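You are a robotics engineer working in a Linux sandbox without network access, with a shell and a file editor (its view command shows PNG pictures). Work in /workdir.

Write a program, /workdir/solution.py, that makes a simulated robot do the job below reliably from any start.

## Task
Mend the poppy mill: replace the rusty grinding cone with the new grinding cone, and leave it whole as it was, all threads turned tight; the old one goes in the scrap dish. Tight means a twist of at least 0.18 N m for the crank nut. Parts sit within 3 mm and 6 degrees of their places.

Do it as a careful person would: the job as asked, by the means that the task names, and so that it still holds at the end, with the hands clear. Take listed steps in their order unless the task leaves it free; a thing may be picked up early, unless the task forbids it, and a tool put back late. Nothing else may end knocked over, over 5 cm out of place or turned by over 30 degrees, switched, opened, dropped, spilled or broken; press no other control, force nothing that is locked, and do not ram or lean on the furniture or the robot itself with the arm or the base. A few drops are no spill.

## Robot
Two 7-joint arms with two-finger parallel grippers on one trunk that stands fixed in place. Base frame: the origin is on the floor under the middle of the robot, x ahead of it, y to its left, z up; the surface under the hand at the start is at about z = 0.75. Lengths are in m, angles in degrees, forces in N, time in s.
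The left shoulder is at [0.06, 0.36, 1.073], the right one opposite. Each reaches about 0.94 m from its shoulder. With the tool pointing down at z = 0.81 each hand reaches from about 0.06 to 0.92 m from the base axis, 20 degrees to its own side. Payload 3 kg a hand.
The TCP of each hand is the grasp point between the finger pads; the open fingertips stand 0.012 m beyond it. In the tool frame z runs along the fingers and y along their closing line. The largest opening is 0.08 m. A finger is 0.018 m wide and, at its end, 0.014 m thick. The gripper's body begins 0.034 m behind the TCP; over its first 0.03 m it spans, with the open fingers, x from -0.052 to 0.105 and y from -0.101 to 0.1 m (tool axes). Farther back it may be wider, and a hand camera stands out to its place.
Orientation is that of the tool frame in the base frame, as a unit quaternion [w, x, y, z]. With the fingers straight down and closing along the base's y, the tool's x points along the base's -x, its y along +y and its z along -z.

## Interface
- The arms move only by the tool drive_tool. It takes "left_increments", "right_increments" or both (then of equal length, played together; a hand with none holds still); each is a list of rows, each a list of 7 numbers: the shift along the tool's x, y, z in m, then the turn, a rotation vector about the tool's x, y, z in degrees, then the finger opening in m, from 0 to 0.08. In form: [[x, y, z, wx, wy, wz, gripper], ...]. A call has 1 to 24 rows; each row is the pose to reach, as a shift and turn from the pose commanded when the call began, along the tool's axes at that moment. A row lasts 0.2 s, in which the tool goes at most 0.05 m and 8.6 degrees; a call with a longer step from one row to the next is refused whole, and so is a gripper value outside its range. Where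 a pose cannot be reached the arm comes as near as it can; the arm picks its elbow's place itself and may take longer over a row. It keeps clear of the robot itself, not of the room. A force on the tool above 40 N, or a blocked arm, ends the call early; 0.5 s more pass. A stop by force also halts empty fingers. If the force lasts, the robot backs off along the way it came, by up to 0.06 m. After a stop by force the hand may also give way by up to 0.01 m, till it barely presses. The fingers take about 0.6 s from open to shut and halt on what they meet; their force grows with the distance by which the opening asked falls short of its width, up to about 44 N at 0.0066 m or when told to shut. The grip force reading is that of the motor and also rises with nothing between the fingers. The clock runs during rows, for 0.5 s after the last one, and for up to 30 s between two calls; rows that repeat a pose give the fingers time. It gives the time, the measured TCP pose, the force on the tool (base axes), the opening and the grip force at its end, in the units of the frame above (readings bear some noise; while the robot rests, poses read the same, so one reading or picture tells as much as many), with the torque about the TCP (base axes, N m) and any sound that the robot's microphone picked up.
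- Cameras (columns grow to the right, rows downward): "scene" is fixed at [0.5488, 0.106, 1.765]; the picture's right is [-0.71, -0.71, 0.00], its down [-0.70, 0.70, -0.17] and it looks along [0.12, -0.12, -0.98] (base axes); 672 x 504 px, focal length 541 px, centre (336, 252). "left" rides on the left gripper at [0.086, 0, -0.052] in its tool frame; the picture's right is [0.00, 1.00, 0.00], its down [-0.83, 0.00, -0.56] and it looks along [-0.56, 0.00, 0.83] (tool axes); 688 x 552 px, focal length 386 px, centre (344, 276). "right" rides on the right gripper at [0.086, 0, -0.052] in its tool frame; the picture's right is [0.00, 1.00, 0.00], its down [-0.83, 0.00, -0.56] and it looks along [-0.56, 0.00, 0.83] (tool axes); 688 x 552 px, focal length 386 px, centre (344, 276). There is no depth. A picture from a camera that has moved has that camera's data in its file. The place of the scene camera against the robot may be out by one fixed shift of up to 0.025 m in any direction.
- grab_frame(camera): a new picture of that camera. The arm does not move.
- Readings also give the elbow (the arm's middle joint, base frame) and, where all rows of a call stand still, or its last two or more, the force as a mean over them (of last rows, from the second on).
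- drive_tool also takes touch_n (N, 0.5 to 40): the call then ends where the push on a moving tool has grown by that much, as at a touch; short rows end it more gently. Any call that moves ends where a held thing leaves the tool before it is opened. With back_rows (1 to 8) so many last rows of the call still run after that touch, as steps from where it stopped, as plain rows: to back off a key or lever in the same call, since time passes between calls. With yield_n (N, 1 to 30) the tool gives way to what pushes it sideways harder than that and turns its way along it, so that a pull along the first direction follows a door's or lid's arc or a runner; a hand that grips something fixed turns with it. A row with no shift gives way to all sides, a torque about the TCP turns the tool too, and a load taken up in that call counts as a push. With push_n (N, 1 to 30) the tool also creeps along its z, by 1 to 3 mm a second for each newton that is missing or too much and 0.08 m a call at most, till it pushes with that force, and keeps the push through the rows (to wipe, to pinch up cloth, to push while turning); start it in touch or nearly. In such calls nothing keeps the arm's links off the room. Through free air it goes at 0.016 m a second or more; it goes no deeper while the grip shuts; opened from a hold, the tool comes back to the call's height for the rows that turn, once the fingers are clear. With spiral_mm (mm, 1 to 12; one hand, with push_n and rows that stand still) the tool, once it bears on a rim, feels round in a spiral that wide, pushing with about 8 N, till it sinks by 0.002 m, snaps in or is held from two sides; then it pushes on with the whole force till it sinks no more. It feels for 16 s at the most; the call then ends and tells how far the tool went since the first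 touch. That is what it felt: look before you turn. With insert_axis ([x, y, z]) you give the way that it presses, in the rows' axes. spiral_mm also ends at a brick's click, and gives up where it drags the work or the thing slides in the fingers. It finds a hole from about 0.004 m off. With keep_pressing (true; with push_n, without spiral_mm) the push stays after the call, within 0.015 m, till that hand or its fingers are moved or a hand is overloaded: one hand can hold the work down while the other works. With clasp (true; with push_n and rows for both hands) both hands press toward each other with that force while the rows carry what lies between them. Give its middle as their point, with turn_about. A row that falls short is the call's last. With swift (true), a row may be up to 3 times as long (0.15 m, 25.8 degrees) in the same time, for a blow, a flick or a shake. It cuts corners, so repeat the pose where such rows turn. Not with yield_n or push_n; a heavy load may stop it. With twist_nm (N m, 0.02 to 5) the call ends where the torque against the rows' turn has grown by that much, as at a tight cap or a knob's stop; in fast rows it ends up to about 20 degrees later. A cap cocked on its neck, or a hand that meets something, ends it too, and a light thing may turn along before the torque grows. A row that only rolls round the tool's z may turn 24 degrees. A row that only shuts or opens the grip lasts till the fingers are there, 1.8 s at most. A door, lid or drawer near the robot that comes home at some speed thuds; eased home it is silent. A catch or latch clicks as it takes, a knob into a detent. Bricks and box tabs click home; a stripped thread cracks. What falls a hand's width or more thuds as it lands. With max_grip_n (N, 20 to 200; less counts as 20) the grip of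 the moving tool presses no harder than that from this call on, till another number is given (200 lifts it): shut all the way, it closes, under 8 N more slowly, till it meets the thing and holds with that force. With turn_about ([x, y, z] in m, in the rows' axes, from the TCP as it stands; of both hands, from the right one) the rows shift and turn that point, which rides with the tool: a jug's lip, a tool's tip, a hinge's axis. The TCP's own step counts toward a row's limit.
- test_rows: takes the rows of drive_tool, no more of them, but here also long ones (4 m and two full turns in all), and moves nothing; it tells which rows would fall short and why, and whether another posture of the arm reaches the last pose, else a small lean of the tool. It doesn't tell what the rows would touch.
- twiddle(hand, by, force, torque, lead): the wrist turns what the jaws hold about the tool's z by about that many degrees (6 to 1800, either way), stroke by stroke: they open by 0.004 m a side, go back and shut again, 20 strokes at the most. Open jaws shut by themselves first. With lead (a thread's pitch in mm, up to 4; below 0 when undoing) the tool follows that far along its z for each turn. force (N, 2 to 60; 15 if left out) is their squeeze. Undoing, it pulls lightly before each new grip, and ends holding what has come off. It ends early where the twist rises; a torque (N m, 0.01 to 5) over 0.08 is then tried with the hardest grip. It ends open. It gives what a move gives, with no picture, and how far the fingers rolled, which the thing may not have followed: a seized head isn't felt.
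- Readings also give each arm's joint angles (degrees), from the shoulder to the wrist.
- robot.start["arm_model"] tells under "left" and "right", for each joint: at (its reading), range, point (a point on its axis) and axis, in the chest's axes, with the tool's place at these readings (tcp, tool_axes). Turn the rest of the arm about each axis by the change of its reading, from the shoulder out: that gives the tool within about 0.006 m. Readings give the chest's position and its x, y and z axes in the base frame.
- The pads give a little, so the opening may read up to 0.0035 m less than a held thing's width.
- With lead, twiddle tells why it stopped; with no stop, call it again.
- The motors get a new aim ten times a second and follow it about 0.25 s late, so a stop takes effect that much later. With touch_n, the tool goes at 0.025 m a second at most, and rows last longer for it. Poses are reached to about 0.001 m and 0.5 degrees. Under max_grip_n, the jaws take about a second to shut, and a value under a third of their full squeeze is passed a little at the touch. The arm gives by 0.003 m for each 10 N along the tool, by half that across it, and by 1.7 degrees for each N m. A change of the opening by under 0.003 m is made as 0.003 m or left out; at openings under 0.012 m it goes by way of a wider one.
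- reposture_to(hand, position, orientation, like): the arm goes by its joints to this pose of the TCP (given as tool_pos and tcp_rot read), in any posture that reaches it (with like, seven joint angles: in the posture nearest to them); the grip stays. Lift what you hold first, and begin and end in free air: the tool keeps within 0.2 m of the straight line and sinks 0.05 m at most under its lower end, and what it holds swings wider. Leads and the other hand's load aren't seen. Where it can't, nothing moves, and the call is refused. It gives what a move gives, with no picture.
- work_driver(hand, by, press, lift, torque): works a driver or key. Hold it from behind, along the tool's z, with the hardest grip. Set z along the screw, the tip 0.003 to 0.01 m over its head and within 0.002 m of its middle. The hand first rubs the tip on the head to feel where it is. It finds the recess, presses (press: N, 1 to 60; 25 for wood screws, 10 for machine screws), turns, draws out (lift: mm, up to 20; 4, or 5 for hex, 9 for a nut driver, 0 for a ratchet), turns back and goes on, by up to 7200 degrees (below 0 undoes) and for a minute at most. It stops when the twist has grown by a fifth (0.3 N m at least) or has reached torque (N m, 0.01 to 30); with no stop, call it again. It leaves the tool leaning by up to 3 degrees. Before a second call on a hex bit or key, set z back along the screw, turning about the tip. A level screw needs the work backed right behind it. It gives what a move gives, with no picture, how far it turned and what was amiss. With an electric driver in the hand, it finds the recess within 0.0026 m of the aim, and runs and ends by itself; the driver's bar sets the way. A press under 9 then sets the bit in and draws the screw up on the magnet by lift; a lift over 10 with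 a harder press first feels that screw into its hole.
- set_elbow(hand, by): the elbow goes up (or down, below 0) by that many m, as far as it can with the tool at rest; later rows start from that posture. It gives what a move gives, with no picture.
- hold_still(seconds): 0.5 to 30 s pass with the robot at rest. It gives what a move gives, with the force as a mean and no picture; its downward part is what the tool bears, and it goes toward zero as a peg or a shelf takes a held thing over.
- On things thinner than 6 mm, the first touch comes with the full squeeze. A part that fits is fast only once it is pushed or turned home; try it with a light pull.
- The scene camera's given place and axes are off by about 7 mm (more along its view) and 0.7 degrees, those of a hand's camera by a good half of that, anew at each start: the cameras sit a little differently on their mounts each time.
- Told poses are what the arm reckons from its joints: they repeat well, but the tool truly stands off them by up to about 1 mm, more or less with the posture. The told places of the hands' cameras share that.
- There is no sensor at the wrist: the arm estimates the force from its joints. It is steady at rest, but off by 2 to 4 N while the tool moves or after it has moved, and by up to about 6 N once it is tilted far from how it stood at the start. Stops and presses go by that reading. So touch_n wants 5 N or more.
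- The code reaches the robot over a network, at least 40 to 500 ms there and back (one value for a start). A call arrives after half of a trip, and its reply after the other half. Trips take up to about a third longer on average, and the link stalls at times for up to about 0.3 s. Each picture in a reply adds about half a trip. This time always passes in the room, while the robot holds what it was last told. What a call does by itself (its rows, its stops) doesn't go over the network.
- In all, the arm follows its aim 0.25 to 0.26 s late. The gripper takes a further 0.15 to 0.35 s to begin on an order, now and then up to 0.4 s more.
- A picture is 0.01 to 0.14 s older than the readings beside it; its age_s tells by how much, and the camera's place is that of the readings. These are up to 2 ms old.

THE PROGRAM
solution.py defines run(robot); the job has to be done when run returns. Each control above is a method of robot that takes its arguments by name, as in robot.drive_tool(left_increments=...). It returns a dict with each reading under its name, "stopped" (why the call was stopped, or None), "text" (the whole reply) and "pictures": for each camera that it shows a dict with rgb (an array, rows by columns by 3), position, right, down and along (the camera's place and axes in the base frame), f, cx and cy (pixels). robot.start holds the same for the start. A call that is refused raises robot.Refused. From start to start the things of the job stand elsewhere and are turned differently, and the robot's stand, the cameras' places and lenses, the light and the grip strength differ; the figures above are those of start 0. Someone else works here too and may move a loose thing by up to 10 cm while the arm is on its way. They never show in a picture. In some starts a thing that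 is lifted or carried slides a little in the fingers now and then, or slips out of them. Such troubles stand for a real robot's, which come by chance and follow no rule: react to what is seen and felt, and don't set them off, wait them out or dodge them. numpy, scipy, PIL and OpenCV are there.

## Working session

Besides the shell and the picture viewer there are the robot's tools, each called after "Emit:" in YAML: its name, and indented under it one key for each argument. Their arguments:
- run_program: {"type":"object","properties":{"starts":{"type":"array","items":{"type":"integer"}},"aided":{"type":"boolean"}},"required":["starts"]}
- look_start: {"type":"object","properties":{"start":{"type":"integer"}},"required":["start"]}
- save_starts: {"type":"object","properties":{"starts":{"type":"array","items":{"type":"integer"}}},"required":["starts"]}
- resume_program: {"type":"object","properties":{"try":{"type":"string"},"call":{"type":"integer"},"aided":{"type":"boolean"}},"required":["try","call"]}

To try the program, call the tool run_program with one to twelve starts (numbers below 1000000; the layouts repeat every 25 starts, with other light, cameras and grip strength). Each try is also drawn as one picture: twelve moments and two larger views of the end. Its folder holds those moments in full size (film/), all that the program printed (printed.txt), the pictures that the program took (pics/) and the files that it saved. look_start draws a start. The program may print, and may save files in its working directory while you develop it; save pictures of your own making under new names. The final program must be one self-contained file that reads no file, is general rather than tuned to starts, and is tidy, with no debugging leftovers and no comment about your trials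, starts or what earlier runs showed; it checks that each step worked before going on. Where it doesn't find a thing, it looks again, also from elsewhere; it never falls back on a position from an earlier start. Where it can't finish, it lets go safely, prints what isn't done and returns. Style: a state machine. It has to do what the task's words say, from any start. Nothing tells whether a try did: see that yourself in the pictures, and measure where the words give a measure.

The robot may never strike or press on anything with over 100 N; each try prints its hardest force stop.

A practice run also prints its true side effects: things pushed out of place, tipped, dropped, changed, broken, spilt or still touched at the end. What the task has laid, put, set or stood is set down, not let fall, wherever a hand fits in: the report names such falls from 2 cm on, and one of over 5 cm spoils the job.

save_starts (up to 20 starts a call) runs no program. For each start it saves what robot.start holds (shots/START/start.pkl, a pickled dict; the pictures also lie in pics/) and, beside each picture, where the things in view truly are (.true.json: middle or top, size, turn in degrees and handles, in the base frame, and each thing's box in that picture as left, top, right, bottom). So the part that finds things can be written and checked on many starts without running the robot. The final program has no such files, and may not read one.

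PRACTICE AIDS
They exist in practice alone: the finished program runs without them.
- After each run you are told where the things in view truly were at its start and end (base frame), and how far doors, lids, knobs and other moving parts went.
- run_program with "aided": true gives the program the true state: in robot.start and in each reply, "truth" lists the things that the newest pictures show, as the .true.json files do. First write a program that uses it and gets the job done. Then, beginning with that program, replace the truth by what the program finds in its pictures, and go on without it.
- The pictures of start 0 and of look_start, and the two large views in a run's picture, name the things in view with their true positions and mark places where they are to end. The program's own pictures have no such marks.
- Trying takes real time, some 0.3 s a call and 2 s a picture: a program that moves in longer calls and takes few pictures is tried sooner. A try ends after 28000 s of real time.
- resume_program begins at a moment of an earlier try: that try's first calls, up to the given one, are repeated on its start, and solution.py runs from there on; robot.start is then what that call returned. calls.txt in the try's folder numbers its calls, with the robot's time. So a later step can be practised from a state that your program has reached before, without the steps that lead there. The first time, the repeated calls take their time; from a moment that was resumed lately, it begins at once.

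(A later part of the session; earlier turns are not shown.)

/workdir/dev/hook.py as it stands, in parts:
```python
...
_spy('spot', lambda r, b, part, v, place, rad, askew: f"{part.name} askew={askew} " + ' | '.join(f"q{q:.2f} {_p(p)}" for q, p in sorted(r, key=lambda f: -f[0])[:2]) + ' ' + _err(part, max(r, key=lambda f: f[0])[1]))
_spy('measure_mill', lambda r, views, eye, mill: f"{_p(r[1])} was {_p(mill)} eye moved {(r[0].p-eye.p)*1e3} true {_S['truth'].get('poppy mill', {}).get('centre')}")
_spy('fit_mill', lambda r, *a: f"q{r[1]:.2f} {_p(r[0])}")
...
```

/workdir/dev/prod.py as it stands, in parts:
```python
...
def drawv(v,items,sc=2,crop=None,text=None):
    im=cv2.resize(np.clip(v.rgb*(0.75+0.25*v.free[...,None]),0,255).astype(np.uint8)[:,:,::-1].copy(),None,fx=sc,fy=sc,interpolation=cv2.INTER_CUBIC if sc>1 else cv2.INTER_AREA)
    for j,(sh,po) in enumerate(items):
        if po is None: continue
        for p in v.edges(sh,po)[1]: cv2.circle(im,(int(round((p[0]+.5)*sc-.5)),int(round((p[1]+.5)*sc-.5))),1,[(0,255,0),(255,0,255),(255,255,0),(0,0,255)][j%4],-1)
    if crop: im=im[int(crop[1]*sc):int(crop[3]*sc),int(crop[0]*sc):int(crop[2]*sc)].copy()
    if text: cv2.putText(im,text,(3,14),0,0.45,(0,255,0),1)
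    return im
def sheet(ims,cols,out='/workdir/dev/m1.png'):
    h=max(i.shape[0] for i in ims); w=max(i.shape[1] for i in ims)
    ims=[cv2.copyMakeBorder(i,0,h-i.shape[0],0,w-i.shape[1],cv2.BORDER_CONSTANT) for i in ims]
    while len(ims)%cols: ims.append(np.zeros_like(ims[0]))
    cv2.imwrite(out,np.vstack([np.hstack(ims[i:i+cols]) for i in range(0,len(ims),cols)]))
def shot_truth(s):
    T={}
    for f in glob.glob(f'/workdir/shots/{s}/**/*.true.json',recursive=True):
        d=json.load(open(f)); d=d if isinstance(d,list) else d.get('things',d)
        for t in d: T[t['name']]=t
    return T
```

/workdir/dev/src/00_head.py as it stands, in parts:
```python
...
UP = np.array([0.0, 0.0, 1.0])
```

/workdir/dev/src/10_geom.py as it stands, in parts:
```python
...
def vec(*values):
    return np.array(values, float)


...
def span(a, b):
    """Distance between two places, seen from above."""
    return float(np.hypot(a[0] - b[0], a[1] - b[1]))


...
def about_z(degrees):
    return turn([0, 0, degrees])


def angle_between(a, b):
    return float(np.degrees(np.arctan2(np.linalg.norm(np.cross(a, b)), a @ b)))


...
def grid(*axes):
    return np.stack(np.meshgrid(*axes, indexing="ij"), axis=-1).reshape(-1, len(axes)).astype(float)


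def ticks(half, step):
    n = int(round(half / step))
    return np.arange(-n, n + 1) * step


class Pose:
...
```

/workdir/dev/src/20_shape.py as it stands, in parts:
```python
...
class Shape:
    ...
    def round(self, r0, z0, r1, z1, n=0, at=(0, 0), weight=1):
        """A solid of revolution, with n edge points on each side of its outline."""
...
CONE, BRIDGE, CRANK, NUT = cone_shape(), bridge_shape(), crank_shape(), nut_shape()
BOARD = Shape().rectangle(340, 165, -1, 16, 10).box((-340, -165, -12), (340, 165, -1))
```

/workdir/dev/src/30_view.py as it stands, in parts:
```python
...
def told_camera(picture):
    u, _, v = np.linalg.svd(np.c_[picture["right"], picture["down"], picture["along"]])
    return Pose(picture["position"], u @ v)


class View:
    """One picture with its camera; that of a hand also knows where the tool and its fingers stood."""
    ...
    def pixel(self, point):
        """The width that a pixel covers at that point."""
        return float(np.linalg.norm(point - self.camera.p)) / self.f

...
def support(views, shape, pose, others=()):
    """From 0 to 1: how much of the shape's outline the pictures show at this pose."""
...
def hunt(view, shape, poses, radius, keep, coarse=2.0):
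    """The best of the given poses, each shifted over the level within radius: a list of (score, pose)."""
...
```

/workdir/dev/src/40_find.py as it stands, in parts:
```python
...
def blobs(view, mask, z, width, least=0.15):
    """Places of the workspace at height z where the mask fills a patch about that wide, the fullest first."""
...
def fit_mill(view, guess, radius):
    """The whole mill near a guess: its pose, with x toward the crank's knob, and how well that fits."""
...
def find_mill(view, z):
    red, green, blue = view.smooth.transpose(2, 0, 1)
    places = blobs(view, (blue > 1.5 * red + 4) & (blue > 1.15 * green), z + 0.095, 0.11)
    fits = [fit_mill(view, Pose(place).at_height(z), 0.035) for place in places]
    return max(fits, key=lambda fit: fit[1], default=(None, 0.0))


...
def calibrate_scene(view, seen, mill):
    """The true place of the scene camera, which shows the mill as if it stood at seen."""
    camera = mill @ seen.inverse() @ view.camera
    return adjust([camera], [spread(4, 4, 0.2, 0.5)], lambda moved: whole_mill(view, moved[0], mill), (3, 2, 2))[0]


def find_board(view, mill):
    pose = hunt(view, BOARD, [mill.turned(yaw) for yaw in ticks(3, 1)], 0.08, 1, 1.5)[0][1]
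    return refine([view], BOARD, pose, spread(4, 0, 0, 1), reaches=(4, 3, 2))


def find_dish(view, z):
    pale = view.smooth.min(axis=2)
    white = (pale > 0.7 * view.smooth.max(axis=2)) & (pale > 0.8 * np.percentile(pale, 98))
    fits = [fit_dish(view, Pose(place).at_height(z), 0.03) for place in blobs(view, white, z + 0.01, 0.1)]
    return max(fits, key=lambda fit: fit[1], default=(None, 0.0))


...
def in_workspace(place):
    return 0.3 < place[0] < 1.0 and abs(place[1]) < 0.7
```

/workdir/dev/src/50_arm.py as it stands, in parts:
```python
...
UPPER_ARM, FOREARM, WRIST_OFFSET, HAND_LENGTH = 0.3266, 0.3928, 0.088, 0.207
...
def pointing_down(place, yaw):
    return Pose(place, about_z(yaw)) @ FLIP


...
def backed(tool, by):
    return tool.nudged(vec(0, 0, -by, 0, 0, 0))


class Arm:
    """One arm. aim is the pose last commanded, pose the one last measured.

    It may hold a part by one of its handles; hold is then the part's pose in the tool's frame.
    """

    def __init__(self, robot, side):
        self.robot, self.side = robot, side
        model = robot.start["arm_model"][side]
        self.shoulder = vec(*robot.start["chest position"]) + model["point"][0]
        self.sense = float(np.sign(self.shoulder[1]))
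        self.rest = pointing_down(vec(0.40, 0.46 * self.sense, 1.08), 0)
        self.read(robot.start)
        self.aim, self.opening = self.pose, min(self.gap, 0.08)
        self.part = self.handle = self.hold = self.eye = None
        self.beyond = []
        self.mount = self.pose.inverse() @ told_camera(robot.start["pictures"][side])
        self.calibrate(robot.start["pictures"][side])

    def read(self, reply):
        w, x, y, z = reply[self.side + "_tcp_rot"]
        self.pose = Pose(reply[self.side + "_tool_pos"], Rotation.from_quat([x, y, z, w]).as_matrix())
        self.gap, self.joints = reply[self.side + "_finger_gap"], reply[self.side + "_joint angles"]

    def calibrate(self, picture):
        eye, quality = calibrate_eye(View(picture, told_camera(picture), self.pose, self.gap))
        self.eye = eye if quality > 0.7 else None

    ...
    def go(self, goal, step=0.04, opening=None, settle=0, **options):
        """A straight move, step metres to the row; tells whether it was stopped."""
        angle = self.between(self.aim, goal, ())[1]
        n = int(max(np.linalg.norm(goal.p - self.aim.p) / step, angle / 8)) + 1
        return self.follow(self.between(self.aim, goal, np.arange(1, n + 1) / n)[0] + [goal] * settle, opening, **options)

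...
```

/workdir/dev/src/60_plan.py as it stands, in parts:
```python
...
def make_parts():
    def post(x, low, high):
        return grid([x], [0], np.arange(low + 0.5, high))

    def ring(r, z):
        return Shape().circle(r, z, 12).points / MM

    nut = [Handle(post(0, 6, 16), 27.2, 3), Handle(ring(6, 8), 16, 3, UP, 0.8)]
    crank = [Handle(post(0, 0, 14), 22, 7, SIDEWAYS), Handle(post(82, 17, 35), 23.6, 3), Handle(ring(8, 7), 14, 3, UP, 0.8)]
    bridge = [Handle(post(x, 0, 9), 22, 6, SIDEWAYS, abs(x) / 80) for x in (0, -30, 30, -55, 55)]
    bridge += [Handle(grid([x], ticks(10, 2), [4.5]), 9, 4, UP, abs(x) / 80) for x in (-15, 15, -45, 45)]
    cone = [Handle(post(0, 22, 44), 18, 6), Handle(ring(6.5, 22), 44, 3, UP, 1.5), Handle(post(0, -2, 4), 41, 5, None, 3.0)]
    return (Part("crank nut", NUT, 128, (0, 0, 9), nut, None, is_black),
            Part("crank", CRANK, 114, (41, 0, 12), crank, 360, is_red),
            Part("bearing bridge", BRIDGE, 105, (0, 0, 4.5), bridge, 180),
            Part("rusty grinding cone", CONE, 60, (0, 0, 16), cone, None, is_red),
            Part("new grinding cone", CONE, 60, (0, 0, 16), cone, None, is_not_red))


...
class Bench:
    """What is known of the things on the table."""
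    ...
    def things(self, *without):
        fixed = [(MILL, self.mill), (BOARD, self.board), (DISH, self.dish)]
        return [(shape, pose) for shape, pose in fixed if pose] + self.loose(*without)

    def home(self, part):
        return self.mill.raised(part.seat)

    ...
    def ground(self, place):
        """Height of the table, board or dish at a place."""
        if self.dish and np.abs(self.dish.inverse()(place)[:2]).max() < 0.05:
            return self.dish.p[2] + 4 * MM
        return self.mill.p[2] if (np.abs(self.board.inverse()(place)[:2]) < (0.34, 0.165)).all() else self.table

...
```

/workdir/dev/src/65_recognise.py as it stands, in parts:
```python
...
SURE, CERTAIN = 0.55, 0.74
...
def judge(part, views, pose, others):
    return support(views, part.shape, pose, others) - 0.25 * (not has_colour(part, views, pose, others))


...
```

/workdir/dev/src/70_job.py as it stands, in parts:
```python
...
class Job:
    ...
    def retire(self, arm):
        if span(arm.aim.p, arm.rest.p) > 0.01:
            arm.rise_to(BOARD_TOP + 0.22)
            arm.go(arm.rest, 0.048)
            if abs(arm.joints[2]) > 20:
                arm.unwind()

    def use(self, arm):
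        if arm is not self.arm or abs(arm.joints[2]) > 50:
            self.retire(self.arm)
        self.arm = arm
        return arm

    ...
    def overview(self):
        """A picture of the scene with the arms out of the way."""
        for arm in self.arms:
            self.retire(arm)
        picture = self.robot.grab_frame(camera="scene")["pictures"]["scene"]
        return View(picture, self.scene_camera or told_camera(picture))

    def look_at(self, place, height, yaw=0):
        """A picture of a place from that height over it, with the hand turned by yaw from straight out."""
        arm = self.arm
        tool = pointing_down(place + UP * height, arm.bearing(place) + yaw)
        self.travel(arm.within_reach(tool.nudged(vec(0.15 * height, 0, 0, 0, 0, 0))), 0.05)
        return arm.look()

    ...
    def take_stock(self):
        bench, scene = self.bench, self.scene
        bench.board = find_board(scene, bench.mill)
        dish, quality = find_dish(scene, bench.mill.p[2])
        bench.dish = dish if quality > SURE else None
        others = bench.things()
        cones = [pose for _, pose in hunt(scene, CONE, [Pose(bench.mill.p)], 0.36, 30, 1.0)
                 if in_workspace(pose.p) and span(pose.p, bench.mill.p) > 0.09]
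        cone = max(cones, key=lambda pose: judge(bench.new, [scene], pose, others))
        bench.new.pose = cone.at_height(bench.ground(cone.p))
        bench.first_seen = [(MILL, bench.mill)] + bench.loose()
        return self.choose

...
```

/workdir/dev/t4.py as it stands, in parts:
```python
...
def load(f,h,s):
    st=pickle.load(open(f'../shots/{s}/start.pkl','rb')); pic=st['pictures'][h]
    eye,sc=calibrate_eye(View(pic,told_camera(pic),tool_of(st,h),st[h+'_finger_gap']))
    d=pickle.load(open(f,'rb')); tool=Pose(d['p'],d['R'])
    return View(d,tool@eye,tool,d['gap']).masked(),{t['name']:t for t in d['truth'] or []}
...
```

```bash
cd /workdir; grep -A40 "STATE fit crank nut" runs/026_start25/log.txt | grep "    [lr] " | cut -c1-330 | head -24; echo; cat runs/026_start32/log.txt | grep "TW" | cut -c1-520
```

```text
[174 534]    l 4r [   0.4    0.2 -145. ] [-0.  0.  0.] g0  -> [575.6  38.9 930.2] f[ 1.3  0.9 -0.7] tz0.09 gap25.4 gf35.5 q [10, 21, 23, 114, -11, 47, -36]  
[175 536]    l 5r [-67.9 178.    0.1] [ 0.3 -0.2 -7.1] g0  -> [765.9  19.3 930.5] f[ 0.  -0.6 -0.3] tz0.01 gap25.4 gf35.8 q [17, 56, 16, 54, -14, 72, -37]  
[176 537]    l 2r [0.  0.  4.5] [-0.  0. -0.] g0  -> [766.   19.4 925.6] f[0.1 1.  0.3] tz0.1 gap25.4 gf35.7 q [17, 57, 16, 54, -14, 71, -37]  
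[178 539]    l 2r [-0.4 -0.5  0.9] [ 0.  -0.1  0.1] g0  -> [765.2  18.7 924.9] f[ 0.1  1.5 -0.4] tz0.02 gap25.4 gf35.7 q [17, 56, 16, 54, -14, 71, -37]  
[179 541]    l 4r [ 0.   0.  11.8] [-0.  0. -0.] g0 {'touch_n': 6} -> [765.7  18.6 915.4] f[0.5 0.  0.9] tz0.08 gap25.4 gf36.4 q [17, 57, 16, 55, -14, 70, -37] row 4: TOUCH 
[180 544]    l 2r [0. 0. 0.] [0. 0. 0.] g0 {'push_n': 5, 'spiral_mm': 3, 'insert_axis': [0.003109874798028636, 0.003533117217276837, 0.9999889228193831]} -> [765.6  18.6 915.4] f[ 0.6 -0.8  0.8] tz0.11 gap25.4 gf36.2 q [17, 57, 16, 55, -14, 70, -37] row 2: it sank and bears again, or is held from two sides ['the left tool went s
[181 545]    l 1r [-0.  -0.  -9.4] [-0. -0.  0.] g0  -> [765.7  18.7 927.7] f[-0.3 -0.6  0.9] tz-0.16 gap25.4 gf35.9 q [17, 56, 16, 54, -14, 71, -37]  
[182 546]    l 2r [ 0.2  0.2 -0.1] [ 0.1 -0.1 -0. ] g0  -> [765.6  18.9 924.7] f[ 0.3 -0.4 -0.5] tz0.09 gap25.4 gf36.0 q [17, 56, 16, 54, -14, 71, -37]  
[184 548]    l 2r [-0.4  0.  -2.6] [ 0.1  0.  -0. ] g0  -> [765.5  19.  928. ] f[ 1.  -0.5 -0.8] tz-0.02 gap25.4 gf35.4 q [17, 56, 16, 54, -14, 72, -37]  
[186 550]    l 2r [-0.6  0.1  0.4] [-0.  -0.   0.1] g0  -> [766.1  18.3 926.9] f[ 0.3 -0.2 -1. ] tz0.08 gap25.4 gf35.8 q [17, 57, 16, 53, -14, 72, -37]  
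[187 552]    l 5r [ 0.   0.1 12.1] [-0. -0.  0.] g0 {'touch_n': 6} -> [765.6  18.4 915.4] f[ 0.8 -0.2 -0.2] tz0.13 gap25.4 gf35.7 q [17, 57, 16, 54, -14, 70, -37] row 5: TOUCH 
[188 554]    l 1r [0. 0. 0.] [0. 0. 0.] g37  -> [766.   18.2 915.7] f[ 0.2  0.1 -0.9] tz0.0 gap37.3 gf0.1 q [17, 57, 16, 54, -14, 70, -37]  
[189 556]    l 4r [ -0.1  -0.2 -45. ] [0. 0. 0.] g37  -> [765.9  18.2 960.1] f[ 1.2  0.4 -1.6] tz-0.08 gap37.3 gf0.0 q [18, 55, 16, 51, -14, 76, -38]  
[191 558]    l 1r [ 1.5 -0.1 18.1] [-0.2  0.2 -0. ] g40  -> [765.2  19.9 942.3] f[-1.2 -0.8 -1.4] tz-0.08 gap40.3 gf0.0 q [17, 56, 16, 53, -14, 73, -37]  
[192 560]    l 8r [ 0.  0. 30.] [-0.  0.  0.] g40 {'touch_n': 10} -> [765.8  19.8 912.3] f[ 0.1 -0.5  0. ] tz0.01 gap40.3 gf0.1 q [17, 57, 16, 55, -14, 70, -37]  
[196 727]    l 1r [0. 0. 0.] [0. 0. 0.] g40  -> [765.   19.4 903.6] f[ 1.1 -0.3 -0.4] tz-0.06 gap39.6 gf0.1 q [15, 58, 20, 55, -17, 69, -110]  
[197 729]    l 3r [ -0.   0. -45.] [0. 0. 0.] g40  -> [765.2  19.4 949.4] f[ 1.2  0.3 -0.8] tz-0.21 gap39.6 gf0.1 q [15, 56, 20, 53, -16, 74, -111]  
[199 734]    l 16r [ -7.9 -14.2 -34.1] [  -0.6    0.4 -116.8] g50  -> [750.5  26.5 982.7] f[ 1.3 -0.8 -0.8] tz-0.08 gap49.7 gf0.1 q [24, 47, 3, 61, -2, 72, 1]  
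[201 738]    l 12r [504.3 237.9 -97.1] [ -0.    0.  -25.8] g50  -> [ 397.5  458.  1078.1] f[ 0.6 -1.2 -0.3] tz0.17 gap49.7 gf0.0 q [-1, -37, -14, 152, -9, 65, -8]  

[14 94]    TW {'hand': 'left', 'by': -1800, 'force': 25, 'torque': 1.0, 'lead': -1.25} -> [765.   18.5 910.4] f[-0.6  0.8  0.3] gap41.3 gf0.1 q7 106.3 ['fingers rolled: -910.0', 'strokes: 6']
[15 170]    TW {'hand': 'left', 'by': -1800, 'force': 25, 'torque': 1.0, 'lead': -1.25} -> [764.9  17.8 916. ] f[-0.2  0.9  0.9] gap39.4 gf0.0 q7 106.7 ['fingers rolled: -900.0', 'strokes: 6']
[16 217]    TW {'hand': 'left', 'by': -1800, 'force': 25, 'torque': 1.0, 'lead': -1.25} -> [764.4  18.6 923.8] f[ 0.4  0.3 -0.8] gap25.4 gf22.1 q7 107.1 ['fingers rolled: -540.0', 'strokes: 4', 'stopped: it has come off its thread and is still held']
[156 495]    TW {'hand': 'left', 'by': 1800, 'force': 25, 'torque': 0.28, 'lead': 1.25} -> [765.   18.  907.8] f[-1.2  0.9  0.5] gap40.6 gf0.0 q7 -192.2 ['fingers rolled: 1060.0', 'strokes: 7']
[157 559]    TW {'hand': 'left', 'by': 1161, 'force': 25, 'torque': 0.28, 'lead': 1.25} -> [765.2  18.5 904.8] f[-0.5  0.  -0.6] gap39.8 gf0.1 q7 -192.8 ['fingers rolled: 900.0', 'strokes: 6']
[158 588]    TW {'hand': 'left', 'by': 297, 'force': 25, 'torque': 0.28, 'lead': 1.25} -> [766.6  18.2 903. ] f[ 0.  -0.1 -0.7] gap39.8 gf0.0 q7 -133.1 ['fingers rolled: 297.0', 'strokes: 3']
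[164 607]    TW {'hand': 'left', 'by': 646, 'force': 25, 'torque': 0.28, 'lead': 1.25} -> [764.9  18.  906.8] f[0.  0.2 0.2] gap39.8 gf0.2 q7 -147.1 ['fingers rolled: 2.0', 'strokes: 2', 'stopped: the twist at the wrist rose to the torque asked for']
```

```bash
cd /workdir/dev; cat > t16.py <<'E'
from prod import *
S=sorted(int(s) for s in os.listdir('../shots'))
ims=[]
for s in S:
    st=pickle.load(open(f'../shots/{s}/start.pkl','rb')); c=told_camera(st['pictures']['scene'])
    tilt=angle_between(c.axis,-UP)
    if c.p[2]<1.68 or tilt>30: 
        print(s,c.p,f'{tilt:.0f}',st['pictures']['scene']['f'],st['left_tool_pos'],st['right_tool_pos'])
        ims.append(drawv(View(st['pictures']['scene'],c),[],1,None,str(s)))
print(len(S))
P=np.array([told_camera(pickle.load(open(f'../shots/{s}/start.pkl','rb'))['pictures']['scene']).p for s in S]); print(P.min(0),P.max(0),P.mean(0),P.std(0))
sheet(ims[:6],2)
E
python t16.py
```

```text
27 [0.25 0.51 1.38] 55 602.9 [0.6164, 0.3088, 1.1621] [0.5172, -0.1589, 1.1192]
134 [0.55 0.52 1.57] 36 649.9 [0.4841, 0.2457, 1.0745] [0.5488, -0.1794, 1.1059]
85
[ 0.25 -0.3   1.38] [0.59 0.52 2.09] [0.49 0.04 1.76] [0.07 0.17 0.11]
```

View /workdir/dev/m1.png

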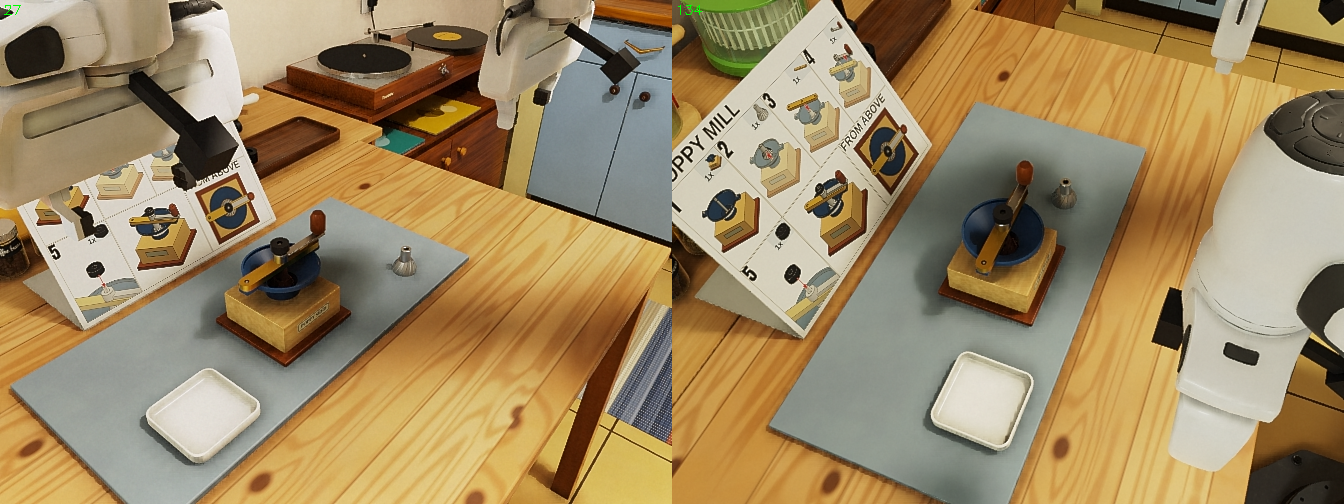

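```bash
cd /workdir/dev; grep -c "STATE search_at" ../runs/02[56]*/log.txt | tr '\n' ' '; cat > t16.py <<'E'
from prod import *
S=sorted(int(s) for s in os.listdir('../shots'))
def clear(eye,sh,place):
    sights=np.linspace(eye,grid([0.6,0.7,0.8],ticks(0.3,0.1),[0.77]),25).reshape(-1,3)
    wrist=place+UP*(HAND_LENGTH+0.05)
    links=np.vstack([np.linspace(place,wrist,8),np.linspace(wrist,sh+UP*0.3,10)])
    return np.linalg.norm(sights[:,None]-links,axis=2).min()
R=[]
for s in S:
    st=pickle.load(open(f'../shots/{s}/start.pkl','rb')); c=told_camera(st['pictures']['scene'])
    for h,g in(('left',1),('right',-1)):
        sh=vec(.06,.36*g,1.073)
        R.append((clear(c.p,sh,vec(.4,.46*g,1.08)),clear(c.p,sh,vec(*st[h+'_tool_pos'])),s,h,c.p,[clear(c.p,sh,vec(x,y*g,z)) for x,y,z in((.3,.6,1.08),(.3,.3,1.0),(.3,.46,1.0),(.55,.6,1.08))]))
for r in sorted(R,key=lambda r:r[0])[:12]: print(f'{r[0]:.2f} {r[1]:.2f}',*r[2:5],np.array(r[5]))
print(np.percentile([r[1] for r in R],[0,10,50,90]))
E
python t16.py
```

```text
../runs/025_start1/log.txt:0 ../runs/025_start11/log.txt:28 ../runs/025_start15/log.txt:0 ../runs/025_start16/log.txt:0 ../runs/025_start17/log.txt:0 ../runs/025_start18/log.txt:1 ../runs/025_start22/log.txt:0 ../runs/025_start23/log.txt:0 ../runs/025_start24/log.txt:0 ../runs/025_start3/log.txt:6 ../runs/025_start8/log.txt:1 ../runs/025_start9/log.txt:0 ../runs/026_start11/log.txt:5 ../runs/026_start25/log.txt:2 ../runs/026_start27/log.txt:53 ../runs/026_start29/log.txt:0 ../runs/026_start31/log.txt:1 ../runs/026_start32/log.txt:0 ../runs/026_start35/log.txt:0 ../runs/026_start37/log.txt:1 ../runs/026_start38/log.txt:0 ../runs/026_start39/log.txt:0 ../runs/026_start44/log.txt:5 ../runs/026_start45/log.txt:0 0.01 0.12 27 left [0.25 0.51 1.38] [0.04 0.04 0.02 0.01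]
0.16 0.06 145 left [0.4  0.4  2.03] [0.32 0.22 0.25 0.21]
0.16 0.08 134 left [0.55 0.52 1.57] [0.3  0.27 0.27 0.13]
0.17 0.02 19 left [0.45 0.42 2.03] [0.33 0.24 0.26 0.21]
0.19 0.02 114 left [0.41 0.33 2.02] [0.35 0.23 0.27 0.24]
0.19 0.02 10 left [0.37 0.29 2.04] [0.35 0.21 0.27 0.25]
0.19 0.03 122 right [ 0.4  -0.3   2.04] [0.36 0.22 0.27 0.25]
0.22 0.03 110 left [0.52 0.3  1.72] [0.39 0.26 0.3  0.27]
0.22 0.08 118 left [0.57 0.36 1.72] [0.39 0.29 0.31 0.25]
0.22 0.04 138 right [ 0.42 -0.23  1.71] [0.38 0.21 0.28 0.28]
0.23 0.02 111 left [0.38 0.19 2.05] [0.39 0.22 0.3  0.29]
0.24 0.07 4 right [ 0.44 -0.2   1.72] [0.4  0.22 0.3  0.3 ]
[0.   0.02 0.06 0.13]
```

```bash
cd /workdir/dev; rm -rf old/src_026; cp -r src old/src_026; python - <<'E'
import re
def sub(f,a,b):
    s=open(f).read(); assert s.count(a)==1,(f,a,s.count(a)); open(f,'w').write(s.replace(a,b))
sub('src/50_arm.py','''    It may hold a part by one of its handles; hold is then the part's pose in the tool's frame.
''','''    At rest it is out of the other arm's way, and aside it is out of the scene camera's.
    It may hold a part by one of its handles; hold is then the part's pose in the tool's frame.
''')
sub('src/50_arm.py','''        self.rest = pointing_down(vec(0.40, 0.46 * self.sense, 1.08), 0)
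        self.read(robot.start)
''','''        self.read(robot.start)
        self.rest = pointing_down(vec(0.40, 0.46 * self.sense, 1.08), 0)
        self.aside = max((self.rest, self.pose), key=lambda tool: min(self.out_of_sight(tool), 0.1))
''')
sub('src/50_arm.py','''    def calibrate(self, picture):
''','''    def out_of_sight(self, tool):
        """How far the hand and forearm keep from the scene camera's lines of sight to the bench."""
        eye, wrist = vec(*self.robot.start["pictures"]["scene"]["position"]), backed(tool, HAND_LENGTH + 0.05).p
        sights = np.linspace(eye, grid([0.6, 0.7, 0.8], ticks(0.3, 0.1), [0.77]), 25).reshape(-1, 1, 3)
        links = np.vstack([np.linspace(tool.p, wrist, 8), np.linspace(wrist, self.shoulder + UP * UPPER_ARM, 10)])
        return np.linalg.norm(sights - links, axis=2).min()

    def calibrate(self, picture):
''')
sub('src/70_job.py','''        if arm is not self.arm or abs(arm.joints[2]) > 50:
            self.retire(self.arm)
        self.arm = arm
''','''        for other in self.arms:
            if other is not arm or abs(arm.joints[2]) > 50:
                self.retire(other)
        self.arm = arm
''')
sub('src/70_job.py','''        for arm in self.arms:
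            self.retire(arm)
        picture =''','''        for arm in self.arms:
            if arm.aside is arm.rest or span(arm.aim.p, arm.aside.p) > 0.01:
                self.retire(arm)
        for arm in self.arms:
            if span(arm.aim.p, arm.aside.p) > 0.01:
                arm.go(arm.aside, 0.048, settle=1)
        picture =''')
sub('src/70_job.py','''        bench, scene = self.bench, self.scene
        bench.board = find_board(scene, bench.mill)
        dish, quality = find_dish(scene, bench.mill.p[2])
''','''        """Finds the board, the dish and the new cone; with the hand's camera if the scene camera doesn't show the mill."""
        bench = self.bench
        view = self.scene if self.scene_camera else self.look_at(bench.mill.p - vec(0.1, 0, 0), 0.36)
        bench.board = find_board(view, bench.mill)
        dish, quality = find_dish(view, bench.mill.p[2])
''')
sub('src/70_job.py','hunt(scene, CONE,','hunt(view, CONE,')
sub('src/70_job.py','judge(bench.new, [scene], pose, others)','judge(bench.new, [view], pose, others)')
E
cat > t17.py <<'E'
from prod import *
# stock taking on the start pictures
for s in map(int,sys.argv[1:]):
    st=pickle.load(open(f'../shots/{s}/start.pkl','rb')); p=st['pictures']['scene']; v=View(p,told_camera(p)); T=shot_truth(s)
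    m,q=find_mill(v,.762)
    if q<SURE: print(s,'nomill',q); continue
    mill=Pose((*T['poppy mill']['centre'][:2],.762),about_z(-90))
    seen,q2=fit_mill(v,mill,.04); v.camera=calibrate_scene(v,seen,mill)
    b=Bench(); b.mill=mill
    for part in b.parts[:4]: part.pose=b.home(part)
    b.board=find_board(v,mill); d,qd=find_dish(v,.762); b.dish=d if qd>SURE else None
    o=b.things(); cones=[pose for _,pose in hunt(v,CONE,[Pose(mill.p)],.36,30,1.0) if in_workspace(pose.p) and span(pose.p,mill.p)>.09]
    js=sorted(((judge(b.new,[v],c,o),span(c.p,T['grinding cone']['centre'])) for c in cones),reverse=True)
    print(s,f'mill {q:.2f} {q2:.2f} board {b.board.p[:2]*1e3} y{b.board.yaw:.1f} q{support([v],BOARD,b.board):.2f} dish {qd:.2f} {d and span(d.p,T["scrap dish"]["centre"])*1e3:.0f} cone {js[0][0]:.2f} err {js[0][1]*1e3:.0f} next {js[1][0]:.2f} {js[1][1]*1e3:.0f}',flush=True)
E
(python t17.py 27 134 111 114 122 130 145 101 102 103 > /tmp/a.txt 2>&1 &  python t17.py 104 105 106 107 108 109 110 112 113 115 > /tmp/b.txt 2>&1; wait; cat /tmp/a.txt /tmp/b.txt)
```

```text
27 nomill 0.0
134 mill 0.86 0.87 board [795.05  19.68] y-90.1 q1.00 dish 0.98 4 cone 0.83 err 1 next 0.63 428
111 mill 0.81 0.81 board [795.44 -80.03] y-89.9 q0.85 dish 0.83 1 cone 0.76 err 2 next 0.66 221
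114 mill 0.78 0.78 board [794.87  21.41] y-90.1 q0.88 dish 0.59 420 cone 0.72 err 1 next 0.61 189
122 mill 0.84 0.84 board [794.58 -79.75] y-90.0 q0.87 dish 0.98 1 cone 0.93 err 0 next 0.68 10
Traceback (most recent call last):
  File "/workdir/dev/t17.py", line 7, in <module>
    mill=Pose((*T['poppy mill']['centre'][:2],.762),about_z(-90))
                ~^^^^^^^^^^^^^^
KeyError: 'poppy mill'
104 mill 0.83 0.83 board [794.62 -79.61] y-90.1 q0.90 dish 0.99 0 cone 0.88 err 0 next 0.65 12
105 mill 0.83 0.83 board [796.07 -80.69] y-90.0 q0.99 dish 1.00 3 cone 0.85 err 2 next 0.75 262
Traceback (most recent call last):
  File "/workdir/dev/t17.py", line 7, in <module>
    mill=Pose((*T['poppy mill']['centre'][:2],.762),about_z(-90))
                ~^^^^^^^^^^^^^^
KeyError: 'poppy mill'
```

```bash
cd /workdir/dev; cat > t18.py <<'E'
from prod import *
st=pickle.load(open(f'../shots/27/start.pkl','rb')); p=st['pictures']['scene']; v=View(p,told_camera(p))
red,green,blue=v.smooth.transpose(2,0,1); m=(blue > 1.5 * red + 4) & (blue > 1.15 * green)
print(blobs(v,m,.857,.11,0.02), .11/v.pixel(v.ground(v.centre,.857)))
print(v.smooth[285,285],v.smooth[262,250],v.smooth[270,305])
im=v.rgb.astype(np.uint8)[:,:,::-1].copy(); a=im.copy(); a[m]=(0,0,255)
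sheet([cv2.resize(x[180:380,180:400],None,fx=3,fy=3) for x in(im,a)],2)
print(fit_mill(v,Pose((.77,.03,.762)),.035)[1])
E
python t18.py
```

```text
[array([0.74, 0.03, 0.86]), array([ 0.94, -0.03,  0.86])] 72.57620766538682
[14.34  5.78  4.67] [31.84 46.1  64.35] [15.42 21.5  31.49]
0.7393581644273475
```

View /workdir/dev/m1.png

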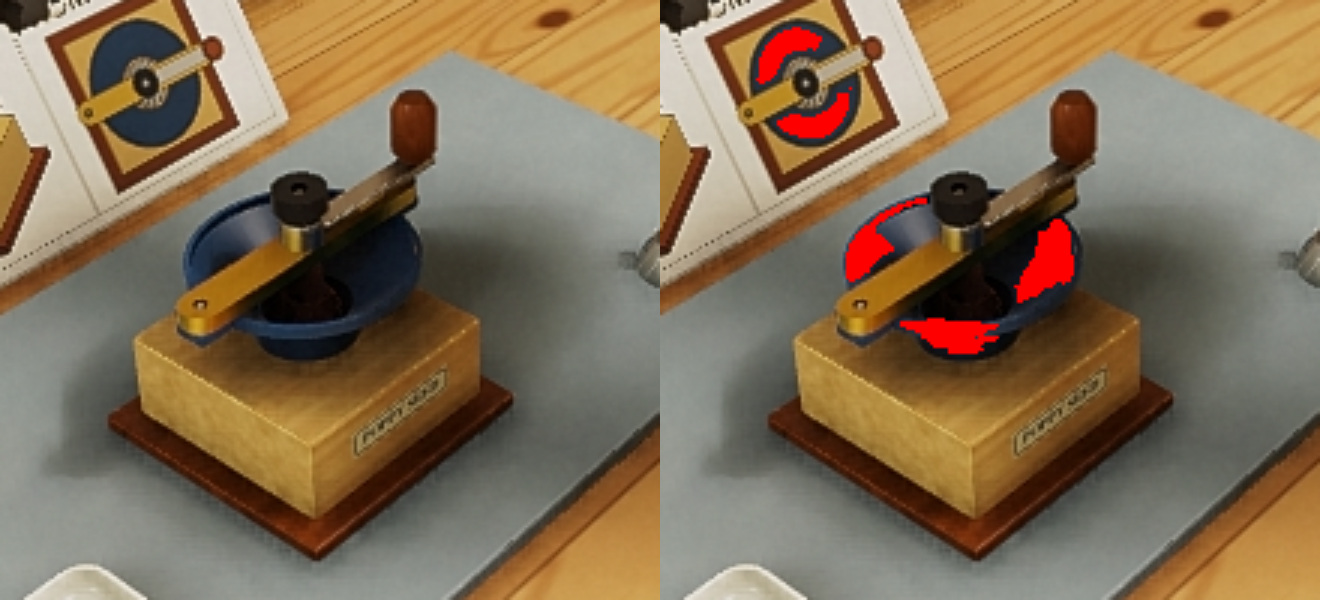

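```bash
cd /workdir/dev; python - <<'E'
def sub(f,a,b):
    s=open(f).read(); assert s.count(a)==1,(f,a,s.count(a)); open(f,'w').write(s.replace(a,b))
sub('src/40_find.py','(blue > 1.5 * red + 4) & (blue > 1.15 * green), z + 0.095, 0.11)','(blue > 1.4 * red + 4) & (blue > 1.15 * green), z + 0.095, 0.11, 0.03)')
E
cat > t17.py <<'E'
from prod import *
# stock taking on the start pictures
for s in map(int,sys.argv[1:]):
    st=pickle.load(open(f'../shots/{s}/start.pkl','rb')); p=st['pictures']['scene']; v=View(p,told_camera(p)); T=shot_truth(s)
    Ts={t['name'] for t in (lambda d: d if isinstance(d,list) else d.get('things',d))(json.load(open(glob.glob(f'../shots/{s}/**/*scene*.true.json',recursive=True)[0])))}
    m,q=find_mill(v,.762)
    if q<SURE: print(s,'nomill',q,Ts); continue
    c=(T.get('poppy mill') or T.get('crank nut') or T.get('bearing bridge'))['centre']
    mill=Pose((*c[:2],.762),about_z(-90))
    seen,q2=fit_mill(v,mill,.04); v.camera=calibrate_scene(v,seen,mill)
    b=Bench(); b.mill=mill
    for part in b.parts[:4]: part.pose=b.home(part)
    b.board=find_board(v,mill); d,qd=find_dish(v,.762); b.dish=d if qd>SURE else None
    o=b.things(); cones=[pose for _,pose in hunt(v,CONE,[Pose(mill.p)],.36,30,1.0) if in_workspace(pose.p) and span(pose.p,mill.p)>.09]
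    tc=T.get('grinding cone',{}).get('centre',(0,0)); td=T.get('scrap dish',{}).get('centre',(0,0))
    js=sorted(((judge(b.new,[v],c,o),span(c.p,tc)) for c in cones),reverse=True); nx=[j for j in js if j[1]>.02][0]
    print(s,f'mill {q:.2f} {span(m.p,mill.p)*1e3:.0f} {q2:.2f} board {(b.board.p-mill.p)[:2]*1e3} y{b.board.yaw:.1f} q{support([v],BOARD,b.board):.2f} dish {qd:.2f} {span(d.p,td)*1e3 if d else -1:.0f} cone {js[0][0]:.2f} err {js[0][1]*1e3:.0f} wrong {nx[0]:.2f}',[n for n in('scrap dish','grinding cone') if n not in Ts] or '',flush=True)
E
(timeout 560 python t17.py 27 $(seq 101 129) > /tmp/a.txt 2>&1 & timeout 560 python t17.py $(seq 130 159) > /tmp/b.txt 2>&1; wait; cat /tmp/a.txt /tmp/b.txt)
```

```text
27 mill 0.75 15 0.74 board [31.05 -1.81] y-91.1 q1.00 dish 0.98 4 cone 0.84 err 2 wrong 0.54 
101 mill 0.85 9 0.85 board [29.87 -1.17] y-90.2 q0.93 dish 1.00 3 cone 0.86 err 1 wrong 0.67 
102 mill 0.87 15 0.87 board [29.89 -0.42] y-90.1 q0.92 dish 0.98 2 cone 0.93 err 1 wrong 0.68 
103 mill 0.81 13 0.81 board [28.06  2.63] y-90.0 q1.00 dish 1.00 1 cone 0.84 err 1 wrong 0.66 
104 mill 0.83 16 0.83 board [29.62  0.39] y-90.1 q0.90 dish 0.99 0 cone 0.88 err 0 wrong 0.64 
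105 mill 0.83 22 0.83 board [31.07 -0.69] y-90.0 q0.99 dish 1.00 3 cone 0.85 err 2 wrong 0.75 
106 mill 0.81 11 0.81 board [29.74  0.29] y-89.8 q1.00 dish 1.00 762 cone 0.84 err 1 wrong 0.69 ['scrap dish']
107 mill 0.82 20 0.82 board [29.65  0.3 ] y-90.0 q0.92 dish 0.99 2 cone 0.78 err 0 wrong 0.75 
108 mill 0.86 3 0.86 board [30.35  0.97] y-90.0 q1.00 dish 1.00 824 cone 0.85 err 1 wrong 0.69 ['scrap dish']
109 mill 0.86 13 0.86 board [29.61  2.71] y-90.0 q1.00 dish 0.99 2 cone 0.93 err 2 wrong 0.63 
110 mill 0.87 36 0.87 board [30.77 -3.18] y-90.1 q0.96 dish 1.00 2 cone 0.82 err 3 wrong 0.57 
111 mill 0.81 23 0.81 board [30.44 -0.03] y-89.9 q0.85 dish 0.83 1 cone 0.76 err 2 wrong 0.66 
112 mill 0.81 5 0.81 board [27.63 -0.19] y-90.3 q0.89 dish 0.99 2 cone 0.93 err 1 wrong 0.71 
113 mill 0.81 18 0.81 board [30.06  1.08] y-90.0 q1.00 dish 0.99 2 cone 0.85 err 1 wrong 0.73 
114 mill 0.78 18 0.78 board [29.87  1.41] y-90.1 q0.88 dish 0.59 420 cone 0.72 err 1 wrong 0.61 
115 mill 0.86 14 0.86 board [29.91  0.59] y-90.0 q0.98 dish 1.00 2 cone 0.82 err 2 wrong 0.72 
116 mill 0.86 11 0.86 board [29.87  1.76] y-90.1 q0.86 dish 0.74 320 cone 0.91 err 1 wrong 0.63 
117 mill 0.86 12 0.86 board [29.85  0.85] y-90.1 q0.96 dish 0.98 2 cone 0.96 err 1 wrong 0.57 
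118 mill 0.85 4 0.85 board [31.15  1.48] y-90.0 q0.99 dish 1.00 3 cone 0.71 err 405 wrong 0.71 
119 mill 0.83 23 0.83 board [30.5   2.25] y-89.9 q0.89 dish 0.99 2 cone 0.90 err 1 wrong 0.65 
120 mill 0.83 17 0.83 board [31.2   0.44] y-90.0 q0.92 dish 1.00 3 cone 0.85 err 2 wrong 0.60 
121 mill 0.85 8 0.85 board [29.12 -0.1 ] y-90.1 q0.89 dish 1.00 2 cone 0.92 err 1 wrong 0.68 
122 mill 0.84 19 0.84 board [29.58  0.25] y-90.0 q0.87 dish 0.98 1 cone 0.93 err 0 wrong 0.66 
123 mill 0.82 3 0.82 board [30.64 -1.43] y-90.1 q1.00 dish 1.00 4 cone 0.93 err 1 wrong 0.70 
124 mill 0.84 20 0.84 board [30.27  1.31] y-90.0 q0.96 dish 0.56 6 cone 0.84 err 1 wrong 0.58 
125 mill 0.81 21 0.81 board [32.02  0.15] y-90.0 q0.90 dish 0.94 5 cone 0.90 err 2 wrong 0.71 
126 mill 0.86 15 0.86 board [30.94  3.18] y-89.9 q1.00 dish 1.00 2 cone 0.89 err 1 wrong 0.77 
127 mill 0.84 9 0.84 board [30.33 -0.16] y-90.0 q0.76 dish 0.99 3 cone 0.80 err 1 wrong 0.62 
128 mill 0.81 6 0.81 board [30.4   1.32] y-90.1 q0.90 dish 0.93 3 cone 0.84 err 1 wrong 0.74 
129 mill 0.84 7 0.84 board [30.95  0.13] y-90.3 q0.89 dish 1.00 3 cone 0.88 err 2 wrong 0.59 
130 mill 0.82 22 0.82 board [27.86  1.44] y-90.3 q0.78 dish 0.98 3 cone 0.81 err 0 wrong 0.65 
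131 mill 0.86 6 0.86 board [30.85 -1.84] y-90.1 q0.90 dish 1.00 3 cone 0.87 err 1 wrong 0.68 
132 mill 0.83 6 0.83 board [30.95 -0.78] y-90.3 q0.81 dish 1.00 4 cone 0.84 err 1 wrong 0.67 
133 mill 0.87 16 0.87 board [29.52  1.57] y-89.7 q1.00 dish 0.98 827 cone 0.87 err 0 wrong 0.63 ['scrap dish']
134 mill 0.87 16 0.87 board [30.05 -0.32] y-90.1 q1.00 dish 0.98 4 cone 0.83 err 1 wrong 0.63 
135 mill 0.86 17 0.86 board [29.8  -1.42] y-90.1 q0.89 dish 0.97 1 cone 0.92 err 0 wrong 0.61 
136 mill 0.87 19 0.87 board [29.18 -1.2 ] y-90.1 q0.97 dish 0.99 3 cone 0.95 err 0 wrong 0.70 
137 mill 0.84 13 0.84 board [30.93  0.96] y-90.0 q0.85 dish 0.01 424 cone 0.85 err 1 wrong 0.57 
138 mill 0.85 10 0.85 board [30.44  0.18] y-90.1 q0.84 dish 1.00 3 cone 0.88 err 1 wrong 0.60 
139 mill 0.84 13 0.84 board [28.61 -0.86] y-90.1 q0.82 dish 0.02 760 cone 0.87 err 1 wrong 0.63 
140 mill 0.87 19 0.87 board [28.27 -0.7 ] y-90.7 q0.88 dish 1.00 0 cone 0.77 err 2 wrong 0.46 
141 mill 0.85 19 0.85 board [29.74  2.13] y-90.0 q0.87 dish 0.93 3 cone 0.84 err 0 wrong 0.62 
142 mill 0.85 28 0.85 board [31.59  2.  ] y-89.9 q0.94 dish 0.97 1 cone 0.87 err 1 wrong 0.55 
143 mill 0.84 11 0.84 board [29.66 -1.03] y-90.0 q0.78 dish 0.97 1 cone 0.76 err 13 wrong 0.59 
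144 mill 0.83 8 0.83 board [32.07  2.38] y-90.0 q0.83 dish 0.88 9 cone 0.82 err 2 wrong 0.61 
145 mill 0.82 24 0.82 board [29.45 -1.61] y-89.9 q1.00 dish 0.99 3 cone 0.80 err 3 wrong 0.71 
146 mill 0.80 12 0.80 board [31.03  0.36] y-90.0 q0.90 dish 0.02 804 cone 0.84 err 0 wrong 0.57 
147 mill 0.82 25 0.82 board [29.76  2.43] y-90.0 q1.00 dish 1.00 2 cone 0.91 err 2 wrong 0.69 
148 mill 0.86 19 0.86 board [29.81 -0.76] y-90.2 q1.00 dish 1.00 3 cone 0.87 err 1 wrong 0.61 
149 mill 0.87 24 0.87 board [30.03 -2.09] y-89.9 q1.00 dish 0.50 185 cone 0.81 err 1 wrong 0.52 
150 mill 0.87 15 0.87 board [30.13  3.11] y-90.0 q0.83 dish 0.99 2 cone 0.91 err 1 wrong 0.63 
151 mill 0.87 17 0.87 board [30.1   1.83] y-89.9 q0.82 dish 0.99 1 cone 0.90 err 1 wrong 0.61 
152 mill 0.84 21 0.84 board [30.33 -0.08] y-89.9 q0.90 dish 0.89 3 cone 0.91 err 0 wrong 0.60 
153 mill 0.84 6 0.84 board [29.6   1.36] y-90.2 q0.99 dish 1.00 1 cone 0.91 err 0 wrong 0.69 
154 mill 0.84 17 0.84 board [30.89 -0.51] y-90.1 q0.83 dish 1.00 3 cone 0.86 err 1 wrong 0.70 
155 mill 0.83 32 0.83 board [31.24  3.16] y-90.2 q0.95 dish 1.00 3 cone 0.89 err 2 wrong 0.57 
156 mill 0.85 5 0.85 board [28.74  0.89] y-90.0 q1.00 dish 0.99 2 cone 0.83 err 0 wrong 0.68 
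157 mill 0.83 25 0.83 board [31.88  1.05] y-89.9 q0.82 dish 0.92 2 cone 0.87 err 1 wrong 0.58 
158 mill 0.87 20 0.88 board [29.92  1.1 ] y-90.1 q1.00 dish 1.00 2 cone 0.87 err 0 wrong 0.60 
159 mill 0.83 3 0.83 board [30.04 -0.71] y-90.1 q0.89 dish 0.95 1 cone 0.93 err 1 wrong 0.77 
```

```bash
cd /workdir/dev; cat > t18.py <<'E'
from prod import *
ims=[]
for s in map(int,sys.argv[1:]):
    st=pickle.load(open(f'../shots/{s}/start.pkl','rb')); p=st['pictures']['scene']; v=View(p,told_camera(p)); T=shot_truth(s)
    c=(T.get('poppy mill') or T.get('crank nut') or T.get('bearing bridge'))['centre']
    mill=Pose((*c[:2],.762),about_z(-90))
    seen,q2=fit_mill(v,mill,.04); v.camera=calibrate_scene(v,seen,mill)
    b=Bench(); b.mill=mill
    for part in b.parts[:4]: part.pose=b.home(part)
    b.board=find_board(v,mill); d,qd=find_dish(v,.762); b.dish=d if qd>SURE else None
    o=b.things(); cones=[pose for _,pose in hunt(v,CONE,[Pose(mill.p)],.36,30,1.0) if in_workspace(pose.p) and span(pose.p,mill.p)>.09]
    tc=T['grinding cone']['centre']
    js=sorted(((judge(b.new,[v],c,o),c) for c in cones),key=lambda j:-j[0])[:3]
    print(s,tc,[(round(q,2),np.round(c.p[:2],2).tolist()) for q,c in js])
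    ims.append(drawv(v,[(CONE,c) for q,c in js],1,None,str(s)))
sheet(ims,2)
E
python t18.py 118 126 159 107
```

```text
118 [0.615, -0.159, 0.779] [(np.float64(0.71), [0.59, 0.24]), (np.float64(0.68), [0.6, -0.15]), (np.float64(0.66), [0.59, 0.25])]
126 [0.695, -0.246, 0.784] [(np.float64(0.89), [0.7, -0.25]), (np.float64(0.77), [0.71, -0.23]), (np.float64(0.68), [0.59, 0.13])]
159 [0.727, -0.151, 0.784] [(np.float64(0.93), [0.73, -0.15]), (np.float64(0.77), [0.65, 0.34]), (np.float64(0.73), [0.59, 0.24])]
107 [0.642, -0.051, 0.784] [(np.float64(0.78), [0.64, -0.05]), (np.float64(0.75), [0.59, 0.24]), (np.float64(0.62), [0.83, 0.38])]
```

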